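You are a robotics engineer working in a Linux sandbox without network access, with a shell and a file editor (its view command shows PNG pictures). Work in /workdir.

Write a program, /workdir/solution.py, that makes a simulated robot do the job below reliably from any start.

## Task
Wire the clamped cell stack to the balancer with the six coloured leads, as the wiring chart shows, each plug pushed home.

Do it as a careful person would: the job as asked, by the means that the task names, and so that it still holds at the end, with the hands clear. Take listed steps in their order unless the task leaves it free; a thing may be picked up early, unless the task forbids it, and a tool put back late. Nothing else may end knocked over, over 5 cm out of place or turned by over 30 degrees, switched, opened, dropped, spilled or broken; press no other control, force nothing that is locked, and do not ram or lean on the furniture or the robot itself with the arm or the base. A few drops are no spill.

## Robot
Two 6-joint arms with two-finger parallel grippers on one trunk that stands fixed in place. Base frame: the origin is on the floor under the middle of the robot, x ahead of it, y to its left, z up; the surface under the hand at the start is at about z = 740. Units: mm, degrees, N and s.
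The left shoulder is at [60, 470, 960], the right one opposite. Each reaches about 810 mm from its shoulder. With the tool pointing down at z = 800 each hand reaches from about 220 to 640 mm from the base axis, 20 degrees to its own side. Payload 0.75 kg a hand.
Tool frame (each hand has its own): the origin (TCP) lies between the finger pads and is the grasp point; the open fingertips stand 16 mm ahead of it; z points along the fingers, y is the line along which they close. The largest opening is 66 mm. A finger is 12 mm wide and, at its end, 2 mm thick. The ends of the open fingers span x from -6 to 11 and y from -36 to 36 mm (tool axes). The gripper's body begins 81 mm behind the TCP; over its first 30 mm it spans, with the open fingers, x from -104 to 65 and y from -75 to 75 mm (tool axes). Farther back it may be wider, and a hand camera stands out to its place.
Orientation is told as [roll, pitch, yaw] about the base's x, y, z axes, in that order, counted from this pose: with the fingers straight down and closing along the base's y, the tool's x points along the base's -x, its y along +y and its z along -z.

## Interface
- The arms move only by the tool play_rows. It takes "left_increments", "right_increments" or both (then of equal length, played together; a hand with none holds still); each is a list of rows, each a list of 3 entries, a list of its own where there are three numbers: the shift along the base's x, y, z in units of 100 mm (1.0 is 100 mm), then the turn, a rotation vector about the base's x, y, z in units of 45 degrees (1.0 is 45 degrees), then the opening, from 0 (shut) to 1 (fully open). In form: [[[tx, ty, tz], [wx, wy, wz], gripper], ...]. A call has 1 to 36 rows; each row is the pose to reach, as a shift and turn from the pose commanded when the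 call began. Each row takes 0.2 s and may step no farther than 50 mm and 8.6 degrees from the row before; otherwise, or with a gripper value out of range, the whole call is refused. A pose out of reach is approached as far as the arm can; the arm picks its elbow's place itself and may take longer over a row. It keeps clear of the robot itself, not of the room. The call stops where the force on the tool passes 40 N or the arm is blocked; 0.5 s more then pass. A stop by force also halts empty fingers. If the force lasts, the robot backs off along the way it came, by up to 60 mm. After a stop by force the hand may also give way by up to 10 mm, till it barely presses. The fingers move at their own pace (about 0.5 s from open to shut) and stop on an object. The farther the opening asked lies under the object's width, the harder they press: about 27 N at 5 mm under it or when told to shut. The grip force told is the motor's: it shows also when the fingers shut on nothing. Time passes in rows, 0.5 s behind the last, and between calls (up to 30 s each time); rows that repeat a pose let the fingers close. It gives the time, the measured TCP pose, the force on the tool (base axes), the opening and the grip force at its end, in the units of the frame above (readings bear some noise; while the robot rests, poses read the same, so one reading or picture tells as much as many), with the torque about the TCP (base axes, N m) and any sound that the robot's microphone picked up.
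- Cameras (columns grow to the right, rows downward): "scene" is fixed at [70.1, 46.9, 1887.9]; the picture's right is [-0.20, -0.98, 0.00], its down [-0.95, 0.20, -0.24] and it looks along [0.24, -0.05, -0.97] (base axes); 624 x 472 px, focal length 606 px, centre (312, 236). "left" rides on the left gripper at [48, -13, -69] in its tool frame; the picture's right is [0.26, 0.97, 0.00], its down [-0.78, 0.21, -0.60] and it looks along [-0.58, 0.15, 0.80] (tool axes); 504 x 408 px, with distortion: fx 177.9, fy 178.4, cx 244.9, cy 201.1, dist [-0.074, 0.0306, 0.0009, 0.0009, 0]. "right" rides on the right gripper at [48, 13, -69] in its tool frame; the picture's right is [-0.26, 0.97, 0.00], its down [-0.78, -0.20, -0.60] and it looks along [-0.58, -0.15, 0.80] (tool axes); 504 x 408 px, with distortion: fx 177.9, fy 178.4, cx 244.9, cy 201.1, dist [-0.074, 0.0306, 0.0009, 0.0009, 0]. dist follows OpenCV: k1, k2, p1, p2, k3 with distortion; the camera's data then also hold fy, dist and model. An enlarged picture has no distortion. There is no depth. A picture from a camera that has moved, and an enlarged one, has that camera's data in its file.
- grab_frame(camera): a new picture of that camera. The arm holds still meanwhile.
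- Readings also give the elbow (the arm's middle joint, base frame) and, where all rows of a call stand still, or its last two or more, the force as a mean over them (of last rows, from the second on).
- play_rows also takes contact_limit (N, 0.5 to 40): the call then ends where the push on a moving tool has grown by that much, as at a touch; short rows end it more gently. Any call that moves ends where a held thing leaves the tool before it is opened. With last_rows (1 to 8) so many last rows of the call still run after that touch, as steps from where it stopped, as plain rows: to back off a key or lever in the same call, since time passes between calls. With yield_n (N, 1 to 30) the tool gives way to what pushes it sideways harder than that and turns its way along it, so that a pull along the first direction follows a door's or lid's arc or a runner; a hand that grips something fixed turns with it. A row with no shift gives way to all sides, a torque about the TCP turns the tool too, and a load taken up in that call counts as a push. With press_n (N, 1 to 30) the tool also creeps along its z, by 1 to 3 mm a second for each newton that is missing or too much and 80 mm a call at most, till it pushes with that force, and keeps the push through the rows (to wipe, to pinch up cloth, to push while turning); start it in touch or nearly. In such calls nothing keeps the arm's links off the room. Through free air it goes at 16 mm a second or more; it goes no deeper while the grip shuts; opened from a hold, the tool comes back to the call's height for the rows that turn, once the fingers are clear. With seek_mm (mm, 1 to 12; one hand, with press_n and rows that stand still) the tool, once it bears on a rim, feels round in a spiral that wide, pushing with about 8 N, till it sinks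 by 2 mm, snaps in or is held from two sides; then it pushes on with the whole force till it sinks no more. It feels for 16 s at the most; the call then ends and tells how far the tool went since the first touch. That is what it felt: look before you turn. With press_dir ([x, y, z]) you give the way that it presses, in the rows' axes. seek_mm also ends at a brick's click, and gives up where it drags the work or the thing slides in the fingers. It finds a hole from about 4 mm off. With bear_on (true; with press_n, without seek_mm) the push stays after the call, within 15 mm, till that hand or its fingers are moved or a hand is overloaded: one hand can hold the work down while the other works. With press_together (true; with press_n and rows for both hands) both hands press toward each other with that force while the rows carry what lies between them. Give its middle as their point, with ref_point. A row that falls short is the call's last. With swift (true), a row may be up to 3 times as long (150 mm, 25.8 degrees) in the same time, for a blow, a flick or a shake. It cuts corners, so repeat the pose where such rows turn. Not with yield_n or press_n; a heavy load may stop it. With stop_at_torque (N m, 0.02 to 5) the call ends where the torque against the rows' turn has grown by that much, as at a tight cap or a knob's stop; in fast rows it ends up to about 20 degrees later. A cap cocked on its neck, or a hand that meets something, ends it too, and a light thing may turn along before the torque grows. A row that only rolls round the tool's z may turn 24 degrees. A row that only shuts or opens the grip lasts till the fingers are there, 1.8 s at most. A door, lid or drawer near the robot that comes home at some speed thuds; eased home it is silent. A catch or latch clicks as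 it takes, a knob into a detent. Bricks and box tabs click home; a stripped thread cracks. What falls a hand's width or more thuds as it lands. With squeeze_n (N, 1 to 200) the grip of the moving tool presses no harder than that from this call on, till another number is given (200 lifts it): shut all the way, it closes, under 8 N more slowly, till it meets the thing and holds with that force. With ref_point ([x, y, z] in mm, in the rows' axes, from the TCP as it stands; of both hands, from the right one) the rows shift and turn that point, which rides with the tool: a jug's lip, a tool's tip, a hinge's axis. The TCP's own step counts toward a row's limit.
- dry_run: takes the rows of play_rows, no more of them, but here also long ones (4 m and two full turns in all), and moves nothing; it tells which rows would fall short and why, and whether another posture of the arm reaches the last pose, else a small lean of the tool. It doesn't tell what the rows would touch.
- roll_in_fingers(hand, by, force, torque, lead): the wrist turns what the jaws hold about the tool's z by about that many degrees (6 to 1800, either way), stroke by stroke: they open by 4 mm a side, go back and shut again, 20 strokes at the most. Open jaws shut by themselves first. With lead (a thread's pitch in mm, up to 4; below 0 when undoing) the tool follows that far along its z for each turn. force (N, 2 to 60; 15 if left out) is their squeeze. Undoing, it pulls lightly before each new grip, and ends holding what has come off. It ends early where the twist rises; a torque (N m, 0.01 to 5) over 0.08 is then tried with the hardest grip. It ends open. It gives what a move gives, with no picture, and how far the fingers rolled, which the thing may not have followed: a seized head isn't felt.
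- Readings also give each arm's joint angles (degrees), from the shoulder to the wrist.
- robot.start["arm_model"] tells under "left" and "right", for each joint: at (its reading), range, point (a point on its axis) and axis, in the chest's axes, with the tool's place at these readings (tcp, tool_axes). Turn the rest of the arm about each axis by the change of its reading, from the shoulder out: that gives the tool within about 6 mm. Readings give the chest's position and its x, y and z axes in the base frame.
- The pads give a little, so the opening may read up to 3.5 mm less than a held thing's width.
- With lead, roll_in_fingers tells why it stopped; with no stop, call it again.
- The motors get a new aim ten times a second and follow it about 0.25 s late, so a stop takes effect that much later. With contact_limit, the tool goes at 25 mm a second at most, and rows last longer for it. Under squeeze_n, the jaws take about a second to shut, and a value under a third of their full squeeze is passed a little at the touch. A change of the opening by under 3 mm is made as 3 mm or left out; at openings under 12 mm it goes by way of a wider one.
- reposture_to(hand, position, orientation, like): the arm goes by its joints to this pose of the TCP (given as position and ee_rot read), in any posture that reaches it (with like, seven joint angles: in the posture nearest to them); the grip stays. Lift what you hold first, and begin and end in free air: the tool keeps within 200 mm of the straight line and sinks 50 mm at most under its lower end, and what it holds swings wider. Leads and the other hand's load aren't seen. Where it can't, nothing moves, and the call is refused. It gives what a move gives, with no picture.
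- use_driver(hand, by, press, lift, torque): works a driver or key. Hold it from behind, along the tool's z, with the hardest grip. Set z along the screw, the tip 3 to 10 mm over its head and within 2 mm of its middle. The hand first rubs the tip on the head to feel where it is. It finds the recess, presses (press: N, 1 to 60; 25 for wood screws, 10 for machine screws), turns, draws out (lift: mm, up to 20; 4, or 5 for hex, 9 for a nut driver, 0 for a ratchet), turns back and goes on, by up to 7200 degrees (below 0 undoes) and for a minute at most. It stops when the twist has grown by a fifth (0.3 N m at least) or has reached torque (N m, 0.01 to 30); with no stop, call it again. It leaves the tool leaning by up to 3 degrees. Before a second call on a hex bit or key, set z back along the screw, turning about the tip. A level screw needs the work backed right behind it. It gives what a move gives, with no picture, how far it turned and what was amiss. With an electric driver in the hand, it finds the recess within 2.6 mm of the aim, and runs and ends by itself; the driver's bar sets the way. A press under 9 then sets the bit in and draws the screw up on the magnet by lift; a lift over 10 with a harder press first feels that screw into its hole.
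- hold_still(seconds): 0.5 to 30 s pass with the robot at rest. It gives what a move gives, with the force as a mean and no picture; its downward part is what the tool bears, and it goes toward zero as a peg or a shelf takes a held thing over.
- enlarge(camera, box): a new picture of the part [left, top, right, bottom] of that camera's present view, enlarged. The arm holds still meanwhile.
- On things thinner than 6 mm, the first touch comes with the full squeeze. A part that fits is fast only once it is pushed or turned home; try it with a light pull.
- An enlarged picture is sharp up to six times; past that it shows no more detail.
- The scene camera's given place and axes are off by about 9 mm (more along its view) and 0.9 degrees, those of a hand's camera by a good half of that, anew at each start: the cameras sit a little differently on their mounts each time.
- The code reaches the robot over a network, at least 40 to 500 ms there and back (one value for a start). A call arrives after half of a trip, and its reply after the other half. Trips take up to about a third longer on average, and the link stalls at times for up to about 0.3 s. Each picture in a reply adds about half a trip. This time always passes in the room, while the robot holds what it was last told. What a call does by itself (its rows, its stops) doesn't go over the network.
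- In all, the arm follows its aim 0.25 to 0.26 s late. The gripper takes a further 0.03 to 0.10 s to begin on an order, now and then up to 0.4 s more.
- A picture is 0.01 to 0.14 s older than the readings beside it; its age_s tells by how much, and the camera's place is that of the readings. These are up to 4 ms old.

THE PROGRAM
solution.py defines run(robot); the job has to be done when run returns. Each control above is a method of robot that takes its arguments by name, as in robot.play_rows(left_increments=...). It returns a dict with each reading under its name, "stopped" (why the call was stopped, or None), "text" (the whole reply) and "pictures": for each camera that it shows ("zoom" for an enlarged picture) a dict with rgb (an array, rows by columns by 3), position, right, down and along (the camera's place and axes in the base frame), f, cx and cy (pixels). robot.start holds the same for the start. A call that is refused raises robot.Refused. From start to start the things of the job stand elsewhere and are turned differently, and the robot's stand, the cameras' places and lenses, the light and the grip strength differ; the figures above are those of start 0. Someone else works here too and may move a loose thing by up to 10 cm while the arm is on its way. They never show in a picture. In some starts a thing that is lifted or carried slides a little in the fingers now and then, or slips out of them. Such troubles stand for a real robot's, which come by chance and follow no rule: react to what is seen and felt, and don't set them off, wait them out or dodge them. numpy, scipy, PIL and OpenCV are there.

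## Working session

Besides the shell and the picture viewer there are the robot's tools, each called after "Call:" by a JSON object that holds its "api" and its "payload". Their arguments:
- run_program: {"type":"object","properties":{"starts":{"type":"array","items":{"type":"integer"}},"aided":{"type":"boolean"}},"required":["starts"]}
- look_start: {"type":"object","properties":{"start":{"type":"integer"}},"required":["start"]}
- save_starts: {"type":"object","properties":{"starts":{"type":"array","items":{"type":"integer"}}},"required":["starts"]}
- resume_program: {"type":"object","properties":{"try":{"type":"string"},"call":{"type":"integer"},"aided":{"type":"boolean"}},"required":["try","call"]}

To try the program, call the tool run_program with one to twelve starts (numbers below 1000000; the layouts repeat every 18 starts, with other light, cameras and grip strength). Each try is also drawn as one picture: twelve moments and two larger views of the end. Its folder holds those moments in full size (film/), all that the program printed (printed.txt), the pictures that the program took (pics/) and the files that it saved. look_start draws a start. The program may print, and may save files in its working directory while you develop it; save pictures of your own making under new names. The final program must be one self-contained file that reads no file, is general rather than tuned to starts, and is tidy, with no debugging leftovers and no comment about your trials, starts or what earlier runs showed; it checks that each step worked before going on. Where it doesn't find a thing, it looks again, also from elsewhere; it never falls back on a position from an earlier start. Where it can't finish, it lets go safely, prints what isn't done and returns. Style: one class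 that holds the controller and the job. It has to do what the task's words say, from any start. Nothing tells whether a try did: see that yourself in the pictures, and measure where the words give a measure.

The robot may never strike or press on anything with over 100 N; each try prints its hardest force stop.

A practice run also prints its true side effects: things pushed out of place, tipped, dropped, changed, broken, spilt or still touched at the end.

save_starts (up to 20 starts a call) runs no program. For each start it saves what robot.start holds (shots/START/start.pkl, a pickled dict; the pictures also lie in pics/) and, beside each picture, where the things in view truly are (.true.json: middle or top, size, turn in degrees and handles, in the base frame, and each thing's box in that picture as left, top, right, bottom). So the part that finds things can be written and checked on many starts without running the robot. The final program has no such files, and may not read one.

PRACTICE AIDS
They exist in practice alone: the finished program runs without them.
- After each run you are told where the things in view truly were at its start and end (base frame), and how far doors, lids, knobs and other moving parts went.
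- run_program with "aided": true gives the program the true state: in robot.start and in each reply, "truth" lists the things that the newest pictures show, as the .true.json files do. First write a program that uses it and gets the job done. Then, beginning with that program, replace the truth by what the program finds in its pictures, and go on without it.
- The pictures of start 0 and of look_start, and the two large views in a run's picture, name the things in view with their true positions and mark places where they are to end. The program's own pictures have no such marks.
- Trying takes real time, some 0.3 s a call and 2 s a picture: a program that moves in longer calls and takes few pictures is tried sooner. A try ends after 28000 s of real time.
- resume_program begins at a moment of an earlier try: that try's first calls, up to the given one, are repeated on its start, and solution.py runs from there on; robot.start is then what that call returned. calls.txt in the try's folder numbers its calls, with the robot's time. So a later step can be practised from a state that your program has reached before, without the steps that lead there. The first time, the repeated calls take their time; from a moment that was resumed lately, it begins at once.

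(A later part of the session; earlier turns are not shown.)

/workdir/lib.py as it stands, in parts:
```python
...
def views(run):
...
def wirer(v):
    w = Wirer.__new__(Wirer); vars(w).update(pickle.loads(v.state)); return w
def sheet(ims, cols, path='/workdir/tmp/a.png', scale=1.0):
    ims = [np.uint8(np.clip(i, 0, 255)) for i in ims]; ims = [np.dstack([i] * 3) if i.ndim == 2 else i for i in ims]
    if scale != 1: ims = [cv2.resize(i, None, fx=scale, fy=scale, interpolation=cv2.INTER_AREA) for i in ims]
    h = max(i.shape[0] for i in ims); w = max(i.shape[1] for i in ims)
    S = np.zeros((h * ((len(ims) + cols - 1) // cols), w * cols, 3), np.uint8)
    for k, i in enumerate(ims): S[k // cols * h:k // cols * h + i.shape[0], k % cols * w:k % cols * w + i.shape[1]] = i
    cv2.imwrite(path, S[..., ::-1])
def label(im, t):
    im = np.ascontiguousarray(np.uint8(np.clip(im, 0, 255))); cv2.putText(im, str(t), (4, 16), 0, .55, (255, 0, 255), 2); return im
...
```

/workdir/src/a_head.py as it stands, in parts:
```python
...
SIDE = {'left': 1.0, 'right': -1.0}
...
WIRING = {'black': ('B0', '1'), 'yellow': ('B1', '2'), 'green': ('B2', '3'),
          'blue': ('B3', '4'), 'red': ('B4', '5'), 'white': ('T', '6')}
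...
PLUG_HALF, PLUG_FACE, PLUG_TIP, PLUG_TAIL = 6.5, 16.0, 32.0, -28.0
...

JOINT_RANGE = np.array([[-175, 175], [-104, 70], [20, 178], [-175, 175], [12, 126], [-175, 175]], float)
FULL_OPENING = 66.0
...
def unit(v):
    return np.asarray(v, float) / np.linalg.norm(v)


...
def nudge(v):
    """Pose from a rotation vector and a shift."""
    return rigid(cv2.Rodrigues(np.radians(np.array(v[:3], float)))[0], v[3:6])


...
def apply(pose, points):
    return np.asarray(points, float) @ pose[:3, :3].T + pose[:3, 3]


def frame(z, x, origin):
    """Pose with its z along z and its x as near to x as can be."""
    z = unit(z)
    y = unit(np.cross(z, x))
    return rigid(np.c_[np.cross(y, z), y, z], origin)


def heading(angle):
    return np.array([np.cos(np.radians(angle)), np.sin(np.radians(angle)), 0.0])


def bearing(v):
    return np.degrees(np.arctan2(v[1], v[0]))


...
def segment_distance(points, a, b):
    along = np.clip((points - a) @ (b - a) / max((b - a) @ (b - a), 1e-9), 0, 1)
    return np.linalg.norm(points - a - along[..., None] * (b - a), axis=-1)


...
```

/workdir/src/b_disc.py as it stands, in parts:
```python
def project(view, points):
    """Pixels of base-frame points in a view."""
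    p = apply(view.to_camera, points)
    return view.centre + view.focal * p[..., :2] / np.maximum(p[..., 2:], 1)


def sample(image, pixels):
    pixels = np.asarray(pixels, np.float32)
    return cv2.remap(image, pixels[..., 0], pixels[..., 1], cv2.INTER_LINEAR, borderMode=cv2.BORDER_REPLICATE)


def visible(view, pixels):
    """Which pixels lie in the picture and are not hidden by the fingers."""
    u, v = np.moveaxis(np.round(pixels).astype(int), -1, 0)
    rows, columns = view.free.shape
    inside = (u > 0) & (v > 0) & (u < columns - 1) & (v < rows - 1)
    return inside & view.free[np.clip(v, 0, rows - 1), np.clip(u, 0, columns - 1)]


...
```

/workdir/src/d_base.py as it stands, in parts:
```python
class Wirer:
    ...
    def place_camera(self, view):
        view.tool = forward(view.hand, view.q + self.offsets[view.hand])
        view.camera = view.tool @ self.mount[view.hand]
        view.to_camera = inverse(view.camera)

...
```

```bash
cd /workdir && cat > src/c_plug.py <<'EOF'
def tint_maps(view, grey):
    """Adds to a view its brightness and, for each tint, how surely a pixel has it."""
    logs = np.log(cv2.GaussianBlur(view.image, (0, 0), 0.7) / np.float32(grey) + 0.04)
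    view.light = logs[..., 1]
    chroma = logs[..., ::2] - logs[..., 1:2]
    distances = []
    for tint, least, most in TINTS.values():
        tint = np.float32(tint)
        share = np.clip(chroma @ tint / (tint @ tint), least, most)
        distances.append(((chroma - share[..., None] * tint) ** 2).sum(2))
    likely = np.exp((np.min(distances, 0) - distances) / (2 * 0.06 ** 2))
    view.tint = dict(zip(TINTS, np.float32(likely / likely.sum(0))))
    bright = np.clip((view.light + 0.3) / 0.2, 0, 1)
    view.tint['white'], view.tint['black'] = view.tint['neutral'] * bright, view.tint['neutral'] * (1 - bright)


def plug_parts():
    """Corner points of the plug's convex parts: pin, body and strain relief."""
    circle = np.array([heading(a) for a in range(0, 360, 15)])
    pin, relief = (np.vstack([r * circle + z * Z for r, z in rings])
                   for rings in (((1.9, PLUG_FACE), (1.9, 29.6), (0.7, PLUG_TIP)), ((4.5, -PLUG_FACE), (2.6, PLUG_TAIL))))
    ball = np.array([unit(v) for v in itertools.product((-2, -1, 0, 1, 2), repeat=3) if any(v)])
    return pin, 2 * ball + np.where(ball < 0, -1, 1) * [PLUG_HALF - 2, PLUG_HALF - 2, PLUG_FACE - 2], relief


def plug_outline(view, pose):
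    """Points of the plug's outline in its own frame, their outward normals in the picture, and which are the pin's."""
    hulls = []
    for part in plug_parts():
        pixels = np.float32(project(view, apply(pose, part)))
        order = cv2.convexHull(pixels, returnPoints=False)[:, 0]
        hulls.append((part[order], pixels[order]))
    scale = view.focal / np.linalg.norm(pose[:3, 3] - view.camera[:3, 3])
    points, normals, on_pin = [], [], []
    for k, (corners, pixels) in enumerate(hulls):
        corners, pixels = np.vstack([corners, corners[:1]]), np.vstack([pixels, pixels[:1]])
        length = np.r_[0, np.cumsum(np.linalg.norm(np.diff(pixels, axis=0), axis=1))]
        for mark in np.arange(0, length[-1], scale * (0.7 if k == 0 else 1.3)):
            i = np.searchsorted(length, mark, 'right') - 1
            share = (mark - length[i]) / (length[i + 1] - length[i])
            point, pixel = (a[i] + share * (a[i + 1] - a[i]) for a in (corners, pixels))
            covered = any(cv2.pointPolygonTest(other, (float(pixel[0]), float(pixel[1])), True) > -0.7 * scale
                          for j, (_, other) in enumerate(hulls) if j != k)
            if not covered and point[2] > PLUG_TAIL + 0.5:
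                edge = unit(pixels[i + 1] - pixels[i])
                points.append(point)
                normals.append((edge[1], -edge[0]))
                on_pin.append(k == 0)
    return np.array(points), np.array(normals), np.array(on_pin), scale


def edge_evidence(view, colour, inner, outer, on_pin):
    """How well pairs of pixels, just inside and outside the outline, fit a plug of that colour."""
    own = view.tint['neutral' if colour in ('black', 'white') else colour]
    inside, outside = (np.where(on_pin, sample(view.tint['brass'], p), sample(own, p)) for p in (inner, outer))
    contrast = np.minimum(np.abs(sample(view.light, inner) - sample(view.light, outer)) / 0.4, 1)
    return inside * (1 - outside * (1 - 0.45 * contrast)) * visible(view, outer)


def fit_plug(view, colour, guess, spread, reach=1.0):
    """Fits the plug's outline to a view.

    spread is the expected error of the guess (three turns, three shifts, in the plug's frame); the search goes
    reach times as far. Gives the pose, and the shares of the body's and the pin's outline that were seen.
    """
    spread = np.array(spread, float)
    points, normals, on_pin, scale = plug_outline(view, guess)
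    random, best = np.random.default_rng(0), np.zeros(6)
    for width, gap in ((1.2 * reach, 1.8), (0.5 * reach, 1.3), (0.25, 0.9)):
        trials = np.vstack([best, best + random.normal(size=(600, 6)) * spread * width])
        moved = points @ Rotation.from_rotvec(trials[:, :3], degrees=True).as_matrix().transpose(0, 2, 1)
        pixels = project(view, apply(guess, moved + trials[:, None, 3:]))
        step = normals * np.where(on_pin, min(gap, 1.3), gap)[:, None] * scale
        score = edge_evidence(view, colour, pixels - step, pixels + step, on_pin).mean(1)
        best = trials[np.argmax(score - 0.002 * ((trials / spread / reach) ** 2).sum(1))]
    for span in (2.0, 1.2, 0.8, 0.8):
        pose = guess @ nudge(best)
        points, normals, on_pin, scale = plug_outline(view, pose)
        offsets = np.linspace(-span, span, 33)[:, None]
        pixels = project(view, apply(pose, points))
        lines, step = pixels + offsets[..., None] * scale * normals, normals * max(0.5 * scale, 1.1)
        evidence = edge_evidence(view, colour, lines - step, lines + step, on_pin)
        peak = evidence.max(0)
        crest = np.maximum(evidence - 0.6 * peak, 1e-9) * np.exp(-0.5 * (offsets / span) ** 2)
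        edges = pixels + ((crest * offsets).sum(0) / crest.sum(0) * scale)[:, None] * normals
        weights = peak * (peak > 0.2) / max(0.5, 0.8 / scale)

        def residual(v):
            errors = ((project(view, apply(guess @ nudge(v), points)) - edges) * normals).sum(1) / scale * weights
            return np.r_[errors / np.sqrt(1 + errors ** 2), v / spread]
        best = least_squares(residual, best, x_scale=spread, max_nfev=6).x
    shown = visible(view, pixels)
    seen = [(peak[part & shown] > 0.3).sum() / max((part & shown).sum(), 0.3 * part.sum(), 1) for part in (~on_pin, on_pin)]
    return guess @ nudge(best), seen[0], seen[1]


def plug_templates(angle):
    """Top-view filters (1 mm a pixel) for a plug's own colour and for its brass pin."""
    x, y = np.mgrid[-35:36, -35:36]
    along, across = x * heading(angle)[0] + y * heading(angle)[1], np.abs(y * heading(angle)[0] - x * heading(angle)[1])

    def zone(first, last, near, far):
        inside = (along > first) & (along < last) & (across >= near) & (across < far)
        return np.float32(inside / inside.sum())
    body = (0.8 * zone(-14, 14, 0, 5) + 0.2 * zone(-27, -17, 0, 2.5) - 0.4 * zone(-14, 14, 10, 13)
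            - 0.5 * zone(21, 31, 0, 7) - 0.3 * zone(-30, -22, 7.5, 11))
    return body, zone(19, 30, 0, 2) - zone(19, 30, 4, 7)


def spot_plugs(view, colour, middle, size, height):
    """Likely poses of plugs of a colour that lie flat at that height, in a square around middle."""
    x, y = np.mgrid[-size:size + 1, -size:size + 1]
    places = np.stack([x + middle[0], y + middle[1], 0 * x + height + PLUG_HALF], -1)
    pixels = project(view, places)
    own, brass = (sample(view.tint[name], pixels) * np.float32(visible(view, pixels)) for name in (colour, 'brass'))
    angles = np.arange(0, 360, 10)
    scores = np.array([cv2.filter2D(own, -1, body) + 0.6 * np.minimum(cv2.filter2D(brass, -1, pin), 0.6)
                       for body, pin in map(plug_templates, angles)])
    score, poses = scores.max(0), []
    while len(poses) < 4 and score.max() > 0.62:
        i, j = np.unravel_index(score.argmax(), score.shape)
        poses.append(frame(heading(angles[scores[:, i, j].argmax()]), Z, places[i, j]))
        score[segment_distance(places, *apply(poses[-1], [-22 * Z, 16 * Z])) < 10] = 0
    return poses


EOF
python3 - <<'EOF'
s = open('/workdir/src/a_head.py').read()
s = s.replace('''JOINT_RANGE =''', '''# Tints as (log red/green, log blue/green) against the stack's grey top, with the range of their strength.
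TINTS = {'neutral': ((0.02, -0.025), 0, 1.5), 'mat': ((-0.2, 0.135), 0.85, 1.3), 'brass': ((0.07, -0.32), 0.65, 1.5),
         'green': ((-0.6, -0.44), 0.55, 2), 'blue': ((-0.33, 0.5), 0.72, 2), 'red': ((0.8, 0.02), 0.5, 2),
         'yellow': ((0.15, -0.95), 0.75, 2)}

JOINT_RANGE =''', 1)
open('/workdir/src/a_head.py', 'w').write(s)
EOF
cat >> lib.py <<'EOF'
def greys(V, w):
    G = {}
    for h in SIDE:
        R = []
        for v in V:
            if v.hand == h and 'calibrate' in v.tag and np.linalg.norm(v.target - w.panel['stack'][:3, 3]) < 40:
                w.place_camera(v); gx, gy = np.mgrid[-40:40:4, -60:60:4]; px = project(v, apply(w.panel['stack'], np.stack([gx, gy, 0 * gx], -1)))
                R.append(np.median(sample(v.image, px)[visible(v, px)], 0))
        G[h] = np.median(R, 0)
    return G
def draw(im, v, pose, col=(255, 0, 255)):
    pts = plug_outline(v, pose)[0]
    for p in project(v, apply(pose, pts)): cv2.circle(im, tuple(np.int32(np.round(p * 8))), 6, col, -1, cv2.LINE_AA, 3)
EOF
cat > m16.py <<'EOF'
from lib import *
import os, time
runs = sorted(os.path.basename(r) for r in glob.glob('runs/01[78]_*')); ims = []
for r in runs:
    V = views(r); w = wirer(V[-1]); G = greys(V, w); t0 = time.time(); found = []
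    truth = {(t['name'][:-5], tuple(t['centre'])): t['yaw'] - 90 for v in V for t in v.truth or [] if t['name'].endswith('plug')}
    for v in V[-4:]:
        w.place_camera(v); tint_maps(v, G[v.hand]); im = v.rgb.copy()
        for c in WIRING:
            for T in spot_plugs(v, c, v.target, 260, w.table):
                T, b, p = fit_plug(v, c, T, (4, 3, 5, 1, 1.5, 1.5))
                mid = apply(T, 2 * Z); near = [(np.linalg.norm(mid[:2] - k[1][:2]), (bearing(T[:3, 2]) - a + 180) % 360 - 180) for k, a in truth.items() if k[0] == c]
                e = min(near) if near else (np.nan, np.nan)
                ok = b > .55 and p > .4
                found.append('%s%s %.2f %.2f e%.0f/%.0f z%.1f' % (c[:3], '' if ok else '!!', b, p, e[0], e[1], T[2, 3] - w.table))
                draw(im, v, T, (255, 0, 255) if ok else (0, 255, 255))
        ims.append(label(im, r))
    print(r, round(time.time() - t0, 1), ' | '.join(found))
sheet(ims[:20], 5, scale=.75)
EOF
python3 m16.py
```

```text
017_start1 20.1 bla!! 0.51 1.00 e7/1 z6.1 | bla!! 0.63 0.00 e153/-172 z6.7 | bla!! 0.28 0.78 e156/-173 z6.4 | bla!! 0.54 0.00 e112/108 z7.2 | gre 1.00 1.00 e5/-0 z6.9 | gre!! 0.47 0.00 e32/-169 z6.4 | gre 1.00 1.00 e5/4 z6.9 | whi 1.00 1.00 e7/-1 z6.9 | whi 1.00 1.00 e7/-1 z6.9 | whi!! 0.05 0.00 e214/-152 z6.6 | whi!! 0.42 0.00 e64/89 z6.9 | bla!! 0.60 0.00 e150/-163 z7.6 | bla!! 0.71 0.00 e116/17 z7.8 | bla!! 0.36 0.00 e341/107 z5.9 | bla!! 0.25 0.00 e330/-26 z6.7 | gre 1.00 1.00 e7/-0 z7.0 | gre 1.00 1.00 e6/-0 z7.0 | gre!! 0.54 0.00 e384/-53 z7.1 | gre!! 0.50 0.00 e226/-154 z5.9 | whi!! 0.60 0.00 e419/95 z6.8 | whi!! 0.41 0.00 e365/-94 z7.3 | whi!! 0.12 0.00 e430/-50 z6.2 | bla!! 0.54 0.00 e458/98 z6.7 | bla!! 0.14 0.00 e714/-11 z6.7 | bla!! 0.36 0.00 e687/107 z6.7 | bla!! 0.42 0.00 e339/17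 z6.0 | yel 1.00 0.97 enan/nan z6.1 | yel 1.00 0.96 enan/nan z6.2 | yel!! 0.36 1.00 enan/nan z6.3 | blu 1.00 1.00 e12/0 z6.8 | blu 1.00 1.00 e12/-1 z6.7 | blu!! 0.59 0.00 e41/169 z5.6 | blu!! 0.45 0.96 e12/18 z6.3 | red 0.90 1.00 e12/-0 z6.6 | red 0.91 0.99 e12/-1 z6.8 | red!! 0.25 1.00 e79/-165 z6.1 | red!! 0.54 0.00 e43/-38 z5.7 | whi!! 0.60 0.00 e452/-1 z6.5 | whi!! 0.46 0.00 e604/-92 z6.5 | whi!! 0.17 0.00 e484/39 z6.4 | whi!! 0.26 0.00 e474/-31 z6.2 | bla!! 0.09 0.00 e717/-43 z6.4 | bla!! 0.38 0.00 e735/-163 z7.1 | bla!! 0.38 0.00 e716/20 z7.0 | bla!! 0.10 0.00 e742/-83 z6.9 | blu!! 0.99 0.00 e9/1 z7.0 | blu!! 0.40 0.00 e62/-13 z5.6 | blu!! 0.34 0.00 e207/173 z5.9 | blu!! 0.31 0.43 e103/-33 z6.9 | red!! 0.38 0.00 e202/158 z6.4 | red!! 0.49 0.00 e206/152 z6.3 | red!! 0.33 0.00 e113/-44 z6.5
017_start15 19.1 bla!! 0.65 0.00 e174/-178 z6.5 | bla!! 0.65 0.00 e85/10 z7.4 | bla!! 0.52 0.00 e161/103 z7.1 | bla!! 0.41 0.00 e251/11 z6.5 | gre 0.93 0.71 e4/-1 z6.9 | gre 1.00 0.89 e3/1 z6.6 | whi 1.00 1.00 e3/-0 z6.8 | whi 1.00 1.00 e3/-1 z6.7 | whi!! 0.37 0.00 e94/-16 z6.5 | whi!! 0.05 0.00 e192/-163 z6.4 | bla!! 0.62 0.00 e176/-177 z6.8 | bla!! 0.72 0.00 e136/6 z8.2 | bla!! 0.33 0.00 e393/-168 z6.0 | bla!! 0.19 0.00 e412/144 z5.7 | gre 0.85 1.00 e4/-1 z6.8 | gre 1.00 0.71 e4/-0 z6.8 | gre!! 0.48 0.00 e232/-153 z5.7 | gre!! 0.47 0.00 e415/-79 z7.0 | whi!! 0.47 0.00 e438/-82 z6.7 | bla!! 0.15 0.00 e638/-18 z6.7 | bla!! 0.40 0.00 e613/100 z6.7 | bla!! 0.62 0.00 e327/-171 z7.6 | bla!! 0.00 0.00 e583/90 z6.5 | yel 1.00 1.00 enan/nan z6.4 | yel 1.00 1.00 enan/nan z6.4 | blu 0.98 0.97 e5/-1 z6.4 | blu 0.99 0.96 e6/-2 z6.7 | blu!! 0.33 0.00 e215/171 z7.2 | blu!! 0.56 0.00 e212/-178 z6.7 | red 1.00 1.00 e6/-1 z6.8 | red 1.00 1.00 e6/-1 z6.8 | red!! 0.48 0.00 e159/-169 z6.6 | red!! 0.61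 0.00 e125/170 z6.5 | whi!! 0.51 0.00 e478/-10 z6.5 | whi!! 0.51 0.00 e600/-103 z6.5 | whi!! 0.43 0.00 e518/-105 z5.7 | whi!! 0.34 0.00 e522/38 z7.0 | bla!! 0.15 0.00 e650/-18 z6.7 | bla!! 0.37 0.00 e712/-170 z7.3 | yel!! 0.51 0.00 enan/nan z6.3 | yel!! 0.33 0.00 enan/nan z6.6 | blu!! 0.31 0.00 e217/171 z7.4 | blu!! 0.38 0.00 e216/176 z5.9 | blu!! 0.37 0.00 e129/-12 z5.6 | blu!! 0.44 0.00 e110/-18 z5.6 | red!! 0.48 0.00 e222/-173 z6.4 | red!! 0.50 0.00 e227/162 z6.3 | red!! 0.26 0.00 e67/6 z6.5 | red!! 0.49 0.00 e74/-9 z6.6 | whi!! 0.72 0.00 e516/168 z7.1 | whi!! 0.61 0.00 e503/-13 z7.2
018_start0 18.4 bla 0.55 1.00 e5/1 z6.0 | bla 0.76 1.00 e4/-1 z5.9 | bla!! 0.66 0.00 e242/142 z7.1 | bla!! 0.50 0.00 e103/-111 z6.1 | gre 1.00 1.00 e4/2 z7.0 | gre 1.00 1.00 e4/4 z6.9 | blu!! 0.49 0.00 e368/169 z7.8 | whi 1.00 1.00 e4/0 z6.7 | whi 1.00 1.00 e4/-0 z6.8 | whi!! 0.11 0.00 e265/32 z5.9 | whi!! 0.30 0.00 e165/84 z6.7 | gre 1.00 1.00 e3/1 z7.0 | gre 1.00 1.00 e4/1 z7.0 | gre!! 0.49 0.00 e111/174 z5.9 | gre!! 0.53 0.00 e113/173 z6.1 | whi 1.00 1.00 e3/0 z6.6 | whi!! 0.89 0.00 e6/1 z7.0 | bla!! 0.39 0.00 e527/70 z6.6 | bla!! 0.76 0.00 e731/69 z7.1 | bla!! 0.72 0.00 e489/-110 z7.1 | bla!! 0.48 0.00 e785/-27 z6.7 | yel 1.00 0.97 enan/nan z6.4 | yel 1.00 0.98 enan/nan z6.4 | blu 1.00 0.97 e7/2 z6.8 | blu 1.00 0.98 e6/1 z6.8 | blu!! 0.34 0.57 e161/8 z6.4 | blu!! 0.54 0.26 e178/114 z5.2 | red 1.00 1.00 e9/2 z6.8 | red 1.00 1.00 e9/2 z7.0 | whi!! 0.44 0.00 e443/-2 z6.7 | whi!! 0.18 0.00 e635/-102 z6.7 | whi!! 0.23 0.00 e460/39 z6.7 | bla!! 0.74 0.00 e484/-112 z6.4 | bla!! 0.57 0.00 e511/70 z6.5 | bla!! 0.14 0.00 e787/-48 z6.7 | bla!! 0.43 0.00 e522/-22 z6.8 | yel!! 0.41 0.78 enan/nan z6.5 | blu!! 0.24 0.55 e165/10 z6.4 | blu!! 0.56 0.24 e181/114 z6.2 | blu!! 0.46 0.00 e92/0 z5.5 | blu!!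 0.48 0.00 e142/158 z5.5 | red 1.00 1.00 e9/0 z6.8 | red 1.00 1.00 e9/0 z6.8 | red!! 0.40 0.49 e106/11 z6.2 | red!! 0.55 0.00 e128/174 z6.5 | whi!! 0.54 0.00 e446/-0 z6.6 | whi!! 0.43 0.00 e459/-180 z6.2 | whi!! 0.43 0.00 e498/-97 z6.8 | whi!! 0.60 0.00 e521/-165 z6.5
018_start11 18.4 bla!! 0.49 1.00 e5/1 z6.3 | bla!! 0.48 1.00 e3/1 z6.1 | bla!! 0.55 0.00 e136/-76 z6.5 | bla!! 0.63 0.00 e111/105 z7.2 | gre 1.00 1.00 e5/1 z7.0 | gre 1.00 1.00 e5/0 z6.9 | gre!! 0.47 0.00 e32/180 z6.1 | gre!! 0.62 0.00 e55/-175 z6.7 | whi 1.00 1.00 e4/0 z7.0 | whi 1.00 1.00 e4/-0 z6.9 | whi!! 0.06 0.00 e232/-126 z6.6 | whi!! 0.00 0.00 e223/-56 z6.5 | bla!! 0.37 0.00 e380/104 z6.2 | gre 1.00 1.00 e5/1 z7.0 | gre 1.00 1.00 e5/0 z6.9 | gre!! 0.49 0.00 e223/-158 z6.3 | gre!! 0.48 0.00 e220/165 z6.2 | whi!! 0.42 0.00 e373/-65 z6.6 | bla!! 0.50 0.00 e471/103 z6.2 | bla!! 0.39 0.00 e712/103 z6.6 | bla!! 0.63 0.00 e431/-80 z7.0 | bla!! 0.49 0.00 e736/13 z7.2 | blu 0.89 1.00 e5/-1 z6.6 | blu 0.99 0.98 e5/1 z6.9 | blu!! 0.57 0.00 e84/175 z6.2 | blu!! 0.39 0.00 e99/-177 z6.0 | red 0.89 1.00 e5/0 z6.6 | red 0.93 1.00 e5/1 z6.7 | red!! 0.32 1.00 e97/1 z6.1 | red!! 0.46 1.00 e53/169 z6.5 | whi!! 0.45 0.00 e448/27 z6.3 | whi!! 0.45 0.00 e497/-69 z5.8 | whi!! 0.27 0.00 e502/74 z6.8 | bla!! 0.12 0.00 e742/-16 z6.7 | bla!! 0.09 0.00 e799/-57 z6.6 | bla!! 0.32 0.00 e790/-167 z7.1 | yel 1.00 0.98 enan/nan z6.3 | yel 1.00 0.97 enan/nan z6.4 | blu!! 0.80 0.00 e11/-0 z6.8 | blu!! 0.45 0.00 e38/-1 z5.8 | blu!! 0.48 0.00 e230/-156 z6.8 | blu!! 0.45 0.00 e228/177 z5.7 | red!! 0.49 0.00 e229/161 z5.7 | red!! 0.50 0.00 e232/-164 z6.7 | red!! 0.44 0.00 e91/2 z6.0 | red!! 0.27 0.00 e182/-10 z6.5 | whi!! 0.71 0.00 e496/-155 z7.3 | whi!! 0.67 0.00 e464/24 z7.4 | whi!! 0.63 0.00 e479/24 z7.2
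018_start13 19.9 bla!! 0.49 1.00 e4/0 z6.1 | bla!! 0.50 1.00 e4/0 z5.9 | bla!! 0.43 0.00 e147/-103 z6.1 | bla!! 0.63 0.00 e117/156 z6.3 | gre 1.00 1.00 e5/-0 z6.8 | gre 1.00 0.96 e6/-2 z6.9 | gre!! 0.54 0.00 e96/-175 z6.8 | whi 1.00 1.00 e5/-0 z6.6 | whi 1.00 1.00 e5/-1 z6.8 | whi!! 0.08 0.00 e210/-158 z6.6 | whi!! 0.43 0.00 e87/83 z6.8 | bla!! 0.59 0.00 e118/164 z7.6 | bla!! 0.47 0.00 e366/72 z5.8 | bla!! 0.72 0.00 e85/-16 z7.9 | bla!! 0.40 0.00 e351/80 z4.9 | gre 1.00 1.00 e4/-0 z6.9 | gre 1.00 1.00 e4/-0 z6.9 | gre!! 0.73 0.00 e400/-56 z9.1 | gre!! 0.49 0.00 e231/-156 z5.8 | whi!! 0.44 0.00 e375/-95 z7.0 | whi!! 0.26 0.00 e385/-55 z5.7 | whi!! 0.40 0.00 e418/85 z7.8 | bla!! 0.88 0.00 e504/72 z6.9 | bla!! 0.11 0.00 e761/-45 z6.3 | bla!! 0.39 0.00 e739/74 z6.7 | bla!! 0.49 0.00 e404/14 z6.4 | yel 1.00 1.00 enan/nan z7.0 | blu 1.00 0.97 e6/0 z6.6 | blu 1.00 0.95 e5/2 z6.7 | blu!! 0.49 0.00 e198/-153 z6.8 | blu!! 0.51 0.00 e157/22 z6.6 | red 0.99 1.00 e6/0 z6.8 | red 1.00 1.00 e6/0 z6.8 | red!! 0.51 0.00 e177/-178 z6.6 | red!! 0.44 0.00 e144/-176 z6.4 | whi!! 0.56 0.00 e468/-8 z6.7 | whi!! 0.18 0.00 e625/-115 z6.6 | whi!! 0.40 0.00 e505/31 z6.2 | whi!! 0.22 0.00 e493/160 z6.2 | bla!! 0.70 0.00 e415/169 z6.7 | bla!! 0.11 0.00 e762/-75 z6.8 | bla!! 0.37 0.00 e773/163 z7.2 | bla!! 0.15 0.00 e781/-115 z6.9 | yel 1.00 1.00 enan/nan z6.6 | yel 1.00 1.00 enan/nan z6.7 | yel!! 0.27 0.98 enan/nan z6.8 | red!! 0.38 0.00 e229/172 z5.5 | red!! 0.42 0.00 e223/-170 z6.7
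018_start17 19.7 bla!! 0.52 1.00 e7/1 z6.0 | bla!! 0.47 0.99 e7/1 z6.2 | bla!! 0.73 0.00 e140/155 z6.6 | bla!! 0.68 0.00 e52/-17 z7.5 | gre 1.00 1.00 e6/2 z6.8 | whi 1.00 1.00 e7/-1 z6.5 | whi 1.00 1.00 e7/-0 z6.9 | whi!! 0.06 0.00 e208/-148 z6.4 | whi!! 0.30 0.00 e101/93 z6.8 | bla!! 0.66 0.00 e300/82 z6.5 | gre 1.00 1.00 e8/-0 z6.5 | gre 1.00 1.00 e7/-1 z6.4 | gre!! 0.50 0.00 e106/-174 z6.7 | gre!! 0.75 0.00 e202/-178 z6.6 | whi!! 0.96 0.00 e8/-1 z7.0 | whi!! 0.43 0.00 e309/9 z6.9 | whi!! 0.54 0.00 e29/4 z6.6 | whi!! 0.53 0.00 e377/-169 z6.7 | bla!! 0.13 0.00 e747/-45 z6.4 | bla!! 0.39 0.00 e723/73 z6.8 | bla!! 0.49 0.00 e488/66 z6.6 | bla!! 0.10 0.00 e723/132 z6.6 | yel 1.00 0.97 enan/nan z5.9 | yel 1.00 0.96 enan/nan z6.0 | blu!! 0.71 0.00 e73/-71 z6.0 | blu!! 0.71 0.00 e98/102 z6.5 | blu!! 0.41 0.00 e185/142 z5.7 | blu!! 0.44 0.00 e202/117 z6.0 | red 0.99 1.00 e5/-1 z6.5 | red 1.00 1.00 e5/-0 z6.6 | red!! 0.32 0.00 e74/-174 z6.7 | red!! 0.48 0.00 e168/168 z6.1 | whi!! 0.62 0.00 e481/0 z6.7 | whi!! 0.34 0.00 e638/-89 z6.6 | whi!! 0.27 0.00 e517/42 z7.2 | bla!! 0.14 0.00 e751/-46 z6.6 | bla!! 0.54 0.00 e493/78 z7.7 | bla!! 0.42 0.00 e503/-12 z7.2 | bla!! 0.09 0.00 e529/32 z6.7 | blu!! 0.39 0.00 e185/143 z5.9 | red!! 0.24 0.00 e232/-176 z6.6 | red!! 0.51 0.00 e233/164 z5.9 | red!! 0.50 0.00 e95/-4 z6.8 | whi!! 0.68 0.00 e513/-179 z7.1 | whi!! 0.65 0.00 e491/1 z7.4 | whi!! 0.61 0.00 e499/-177 z7.0
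018_start2 20.0 bla!! 0.47 1.00 e3/1 z6.0 | bla 0.59 1.00 e2/-1 z6.2 | bla!! 0.66 0.00 e52/19 z7.5 | bla!! 0.61 0.00 e91/-171 z6.5 | gre 0.98 1.00 e1/-1 z7.0 | whi 1.00 1.00 e1/0 z6.6 | whi 1.00 1.00 e1/0 z6.5 | whi!! 0.53 0.86 e111/176 z6.3 | whi!! 0.06 0.00 e231/-175 z6.5 | gre 1.00 1.00 e1/0 z6.8 | gre 1.00 1.00 e2/-0 z6.7 | gre!! 0.53 0.00 e223/163 z5.7 | gre!! 0.29 0.00 e220/-171 z6.6 | whi!! 0.48 0.65 e112/176 z6.1 | whi!! 0.42 0.41 e152/6 z6.5 | bla!! 0.38 0.00 e517/108 z6.5 | bla!! 0.65 0.00 e381/-163 z7.7 | bla!! 0.38 0.00 e763/108 z6.7 | bla!! 0.08 0.00 e781/-21 z6.5 | yel 1.00 1.00 enan/nan z7.0 | blu 1.00 1.00 e5/1 z6.7 | blu 1.00 1.00 e5/1 z7.2 | blu!! 0.42 0.00 e88/176 z7.2 | blu!! 0.48 0.00 e40/-175 z6.5 | red 1.00 1.00 e6/1 z6.7 | red 1.00 1.00 e6/1 z6.8 | red!! 0.47 0.00 e221/164 z6.2 | red!! 0.61 0.00 e160/168 z6.6 | whi!! 0.43 0.00 e446/-22 z6.3 | whi!! 0.42 0.00 e484/-117 z5.4 | whi!! 0.33 0.00 e488/27 z7.0 | whi!! 0.00 0.00 e596/-134 z6.5 | bla!! 0.28 0.00 e505/81 z6.6 | bla!! 0.49 0.00 e478/-91 z5.8 | bla!! 0.14 0.00 e768/-11 z6.6 | bla!! 0.17 0.00 e499/167 z5.2 | yel 1.00 1.00 enan/nan z6.0 | yel 1.00 0.99 enan/nan z6.2 | yel!! 0.28 0.96 enan/nan z6.5 | blu 1.00 0.97 e6/0 z6.8 | blu 1.00 0.99 e6/-1 z6.7 | blu!! 0.50 0.00 e228/174 z5.8 | blu!! 0.53 0.00 e219/-164 z6.3 | red!! 0.46 0.00 e235/162 z5.9 | red!! 0.34 0.95 e113/165 z6.1 | red!! 0.36 0.00 e234/-173 z6.4 | red!! 0.42 0.00 e193/-10 z7.0 | whi!! 0.61 0.00 e483/157 z6.7 | whi!! 0.65 0.00 e455/-24 z7.1 | whi!! 0.55 0.00 e464/-23 z6.9
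018_start22 19.8 bla!! 0.58 0.00 e162/-97 z6.5 | bla!! 0.76 0.00 e174/171 z6.8 | bla!! 0.65 0.00 e76/-8 z7.3 | bla!! 0.71 0.00 e128/85 z7.4 | whi 1.00 1.00 e8/1 z6.9 | whi 1.00 1.00 e8/1 z6.8 | whi!! 0.07 0.00 e221/-143 z6.5 | whi!! 0.42 0.00 e110/99 z6.8 | bla!! 0.74 0.00 e178/172 z7.6 | bla!! 0.35 0.00 e390/86 z7.1 | bla!! 0.35 0.00 e396/95 z5.6 | bla!! 0.38 0.00 e385/-96 z5.0 | gre 1.00 1.00 e11/1 z6.7 | gre 1.00 1.00 e10/0 z7.0 | gre!! 0.64 0.00 e198/179 z6.2 | gre!! 0.54 0.00 e148/-179 z6.5 | bla!! 0.51 0.00 e429/80 z6.4 | bla!! 0.14 0.00 e673/-37 z6.7 | bla!! 0.38 0.00 e647/82 z6.7 | bla!! 0.64 0.00 e389/-102 z7.4 | blu 1.00 1.00 e7/1 z6.9 | blu 1.00 1.00 e7/1 z6.8 | blu!! 0.64 0.00 e85/177 z6.3 | blu!! 0.43 0.00 e119/-177 z6.9 | red 1.00 1.00 e6/1 z6.8 | red 0.98 1.00 e6/1 z6.6 | red!! 0.53 0.00 e150/-178 z6.1 | red!! 0.60 0.00 e126/168 z6.4 | whi!! 0.66 0.00 e464/8 z7.1 | whi!! 0.27 0.00 e505/48 z7.0 | whi!! 0.10 0.00 e646/-102 z6.6 | whi!! 0.52 0.00 e469/13 z7.1 | bla!! 0.44 0.00 e687/-8 z7.2 | yel 1.00 0.98 enan/nan z6.5 | yel 1.00 0.99 enan/nan z6.6 | yel!! 0.11 1.00 enan/nan z6.6 | yel!! 0.45 0.71 enan/nan z6.9 | blu 1.00 0.99 e7/0 z6.8 | blu 1.00 0.97 e7/-0 z6.9 | blu!! 0.52 0.00 e227/166 z5.2 | blu!! 0.53 0.00 e232/-166 z6.6 | red 0.56 0.62 e223/-168 z6.3 | red!! 0.32 0.00 e177/-168 z6.5 | red!! 0.32 0.44 e240/77 z6.0 | red!! 0.46 0.26 e149/166 z6.4 | whi!! 0.42 0.00 e500/-169 z6.3 | whi!! 0.60 0.00 e478/10 z7.6
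018_start25 19.2 bla!! 0.47 1.00 e11/2 z6.2 | bla!! 0.48 1.00 e12/3 z6.5 | bla!! 0.34 0.00 e211/-74 z5.9 | bla!! 0.67 0.00 e77/178 z6.6 | gre 1.00 0.98 e10/-1 z6.9 | gre 1.00 1.00 e10/3 z6.6 | whi 1.00 1.00 e10/-0 z6.7 | whi 1.00 1.00 e10/0 z6.6 | whi!! 0.12 0.00 e290/32 z5.9 | whi!! 0.30 0.00 e215/83 z6.5 | gre 1.00 1.00 e12/0 z6.4 | gre 1.00 1.00 e11/0 z6.8 | gre!! 0.48 0.00 e215/-171 z6.4 | gre!! 0.44 0.00 e108/-172 z6.6 | whi 1.00 1.00 e12/1 z6.4 | whi 1.00 1.00 e12/0 z6.2 | bla!! 0.13 0.00 e787/-24 z6.6 | bla!! 0.39 0.00 e755/94 z6.9 | bla!! 0.12 0.00 e672/-176 z6.4 | bla!! 0.12 0.00 e758/153 z6.8 | blu 1.00 1.00 e9/-1 z6.6 | blu 1.00 0.98 e9/-1 z6.6 | blu!! 0.47 0.00 e91/174 z6.0 | blu!! 0.54 0.00 e58/-176 z6.5 | red 1.00 1.00 e7/-1 z6.5 | red 1.00 1.00 e8/-1 z6.8 | red!! 0.63 0.00 e141/-167 z6.5 | red!! 0.39 0.00 e123/-165 z6.5 | whi!! 0.35 0.00 e632/-108 z6.5 | whi!! 0.29 0.00 e447/161 z7.0 | whi!! 0.54 0.00 e468/-107 z6.4 | whi!! 0.33 0.00 e469/72 z6.1 | bla!! 0.67 0.00 e382/5 z7.3 | bla!! 0.15 0.00 e782/-23 z6.4 | yel 1.00 0.98 enan/nan z6.3 | yel 1.00 0.98 enan/nan z6.2 | blu 1.00 0.71 e11/-1 z7.1 | blu!! 0.68 0.00 e17/-1 z6.8 | blu!! 0.45 0.00 e235/163 z5.6 | blu!! 0.51 0.00 e237/-168 z7.0 | red!! 0.47 0.00 e236/-164 z6.4 | red!! 0.44 0.00 e235/170 z6.4 | red!! 0.51 0.00 e102/9 z6.6 | red!! 0.40 0.00 e99/10 z6.4 | whi!! 0.60 0.00 e469/-106 z6.3 | whi!! 0.37 0.00 e480/-17 z7.1 | whi!! 0.23 0.00 e479/32 z7.0 | whi!! 0.11 0.00 e461/171 z6.8
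018_start34 19.5 bla 0.68 1.00 e3/-2 z6.3 | bla 0.62 1.00 e4/1 z5.8 | bla!! 0.67 0.00 e125/142 z6.3 | bla!! 0.64 0.00 e50/-29 z7.3 | gre 0.96 1.00 e4/-1 z6.9 | whi 1.00 1.00 e3/-0 z6.8 | whi 1.00 1.00 e4/0 z6.9 | whi!! 0.05 0.00 e222/-160 z6.6 | whi!! 0.43 0.00 e118/80 z6.7 | gre 0.99 1.00 e5/-0 z7.0 | gre 1.00 1.00 e5/0 z6.9 | gre!! 0.49 0.00 e221/-159 z6.2 | gre!! 0.55 0.00 e168/9 z6.3 | whi!! 0.89 0.00 e9/0 z7.2 | whi!! 0.51 0.00 e27/5 z6.6 | bla!! 0.11 0.00 e657/151 z6.6 | bla!! 0.12 0.00 e769/-59 z6.6 | bla!! 0.61 0.00 e490/61 z6.8 | bla!! 0.12 0.00 e742/57 z6.3 | yel 1.00 1.00 enan/nan z6.6 | yel 1.00 1.00 enan/nan z6.9 | yel!! 0.33 0.00 enan/nan z6.4 | blu 1.00 1.00 e5/0 z6.7 | blu 0.99 0.95 e4/-0 z6.9 | blu!! 0.45 0.00 e94/165 z5.5 | blu!! 0.38 0.00 e57/-175 z6.8 | red 0.90 1.00 e5/2 z6.7 | red 0.86 1.00 e4/-2 z6.6 | red!! 0.68 0.00 e67/172 z6.5 | red!! 0.42 0.00 e39/173 z6.4 | whi!! 0.43 0.00 e480/-7 z6.2 | whi!! 0.33 0.00 e617/-99 z6.4 | whi!! 0.23 0.00 e494/30 z6.6 | whi!! 0.00 0.00 e779/-9 z6.5 | bla 0.73 0.57 e795/131 z6.3 | bla!! 0.07 0.97 e819/-111 z6.7 | bla!! 0.14 0.00 e768/-59 z6.7 | bla!! 0.52 0.55 e797/166 z7.3 | yel 0.98 0.99 enan/nan z6.5 | yel 0.99 1.00 enan/nan z6.4 | blu!! 0.42 0.00 e221/168 z6.5 | blu!! 0.36 0.00 e70/-9 z7.3 | blu!! 0.49 0.00 e235/86 z6.4 | red!! 0.67 0.00 e15/0 z6.8 | red!! 0.44 0.00 e21/3 z6.7 | red!! 0.52 0.00 e229/146 z5.8 | red!! 0.29 0.00 e221/165 z6.7 | whi!! 0.75 0.00 e511/174 z7.3 | whi!! 0.64 0.00 e499/-9 z7.4
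018_start6 19.8 bla!! 0.51 1.00 e3/1 z5.9 | bla!! 0.25 1.00 e2/-1 z6.4 | bla!! 0.73 0.00 e181/-163 z6.8 | bla!! 0.30 0.00 e141/-72 z6.0 | gre 1.00 1.00 e5/1 z6.7 | gre 1.00 1.00 e7/0 z6.5 | gre!! 0.54 0.00 e114/169 z6.3 | gre!! 0.54 0.00 e126/-173 z6.7 | whi 1.00 1.00 e6/1 z6.8 | whi 1.00 1.00 e6/1 z6.9 | whi!! 0.06 0.00 e276/-152 z6.4 | whi!! 0.30 0.00 e187/90 z6.7 | bla!! 0.07 0.00 e417/137 z6.2 | bla!! 0.58 0.00 e184/-163 z7.5 | bla!! 0.32 0.00 e138/4 z5.3 | bla!! 0.41 0.00 e405/84 z5.7 | gre!! 0.58 0.07 e507/79 z8.5 | gre!! 0.53 0.00 e218/168 z6.1 | gre!! 0.50 0.00 e227/-156 z6.4 | gre!! 0.61 0.03 e518/-15 z7.5 | whi 1.00 1.00 e6/1 z6.9 | whi 1.00 1.00 e6/1 z6.9 | whi!! 0.40 0.00 e305/78 z7.7 | whi!! 0.43 0.00 e330/-72 z6.5 | bla!! 0.54 0.00 e444/98 z6.5 | bla!! 0.35 0.00 e709/107 z6.6 | bla!! 0.01 0.00 e616/17 z6.4 | bla!! 0.51 0.00 e406/-77 z7.3 | yel 1.00 1.00 enan/nan z6.4 | yel 1.00 0.98 enan/nan z6.5 | yel!! 0.40 0.97 enan/nan z6.5 | blu 1.00 1.00 e8/2 z6.8 | blu 0.97 0.99 e6/1 z6.7 | blu!! 0.56 0.00 e44/-65 z5.9 | blu!! 0.61 0.00 e86/122 z6.8 | red 0.99 1.00 e7/0 z6.7 | red 0.99 1.00 e8/1 z6.7 | red!! 0.56 0.00 e186/-177 z6.3 | red!! 0.46 0.00 e143/170 z6.4 | whi!! 0.42 0.00 e444/2 z5.9 | whi!! 0.47 0.00 e452/-159 z6.2 | whi!! 0.11 0.00 e611/-112 z6.6 | whi!! 0.30 0.00 e610/-89 z6.5 | bla!! 0.11 0.00 e744/-23 z6.5 | yel!! 0.72 0.00 enan/nan z6.6 | yel!! 0.37 0.00 enan/nan z6.4 | blu!! 0.44 0.00 e97/-22 z5.9 | blu!! 0.47 0.00 e177/151 z5.6 | blu!! 0.35 0.00 e137/116 z6.1 | blu!! 0.45 0.00 e200/-165 z6.5 | red!! 0.45 0.00 e189/-178 z5.8 | red!! 0.49 0.00 e233/-169 z6.6 | red!! 0.40 0.00 e238/158 z5.4 | red!! 0.48 0.00 e88/2 z6.9 | whi!! 0.55 0.00 e457/-178 z6.6 | whi!! 0.59 0.00 e448/2 z7.4
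018_start9 19.5 bla!! 0.50 0.99 e1/-1 z5.7 | bla!! 0.48 1.00 e1/0 z6.0 | bla!! 0.43 0.00 e110/-105 z6.1 | bla!! 0.68 0.00 e161/158 z6.9 | gre 0.98 1.00 e1/-1 z6.7 | gre 1.00 1.00 e0/0 z6.8 | whi 1.00 1.00 e1/-1 z6.7 | whi 1.00 1.00 e1/0 z6.7 | whi!! 0.04 0.00 e218/-179 z6.6 | whi!! 0.43 0.00 e98/60 z7.0 | gre 1.00 1.00 e1/0 z7.0 | gre 1.00 1.00 e1/-0 z6.8 | gre!! 0.44 0.00 e123/171 z6.3 | gre!! 0.55 0.00 e133/164 z6.3 | whi!! 0.59 0.00 e19/-9 z6.4 | whi!! 0.55 0.00 e23/5 z6.4 | bla!! 0.66 0.00 e497/73 z6.4 | bla!! 0.57 0.00 e406/163 z7.6 | bla!! 0.38 0.00 e735/74 z6.7 | bla!! 0.17 0.00 e759/-44 z6.7 | blu 1.00 0.99 e1/-0 z6.5 | blu 0.99 0.99 e1/-1 z6.5 | blu!! 0.48 0.00 e223/162 z5.4 | blu!! 0.45 0.00 e214/176 z6.1 | red 1.00 1.00 e2/-0 z6.6 | red 0.99 1.00 e1/-1 z6.7 | red!! 0.47 0.00 e152/-170 z6.6 | red!! 0.63 0.00 e123/171 z6.5 | whi!! 0.56 0.00 e466/-25 z6.6 | whi!! 0.41 0.00 e492/-118 z5.4 | whi!! 0.33 0.00 e497/25 z7.0 | whi!! 0.15 0.00 e635/-140 z6.2 | bla!! 0.31 0.00 e579/-135 z5.8 | bla!! 0.16 0.00 e765/-44 z6.7 | bla!! 0.49 0.50 e815/152 z5.9 | bla!! 0.47 0.00 e530/-95 z5.8 | yel 1.00 1.00 enan/nan z6.4 | yel 1.00 1.00 enan/nan z6.4 | blu!! 0.40 0.00 e225/171 z5.6 | blu!! 0.50 0.00 e130/-11 z7.2 | blu!! 0.42 0.00 e217/177 z6.1 | blu!! 0.22 0.00 e116/-18 z6.7 | red!! 0.51 0.00 e227/-170 z6.3 | red!! 0.43 0.00 e70/7 z6.6 | red!! 0.49 0.00 e230/165 z6.4 | red!! 0.25 0.00 e76/-8 z6.5 | whi!! 0.62 0.00 e495/154 z6.6 | whi!! 0.64 0.00 e474/-26 z7.2 | whi!! 0.53 0.00 e630/58 z6.7 | whi!! 0.46 0.00 e589/-115 z6.7
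```

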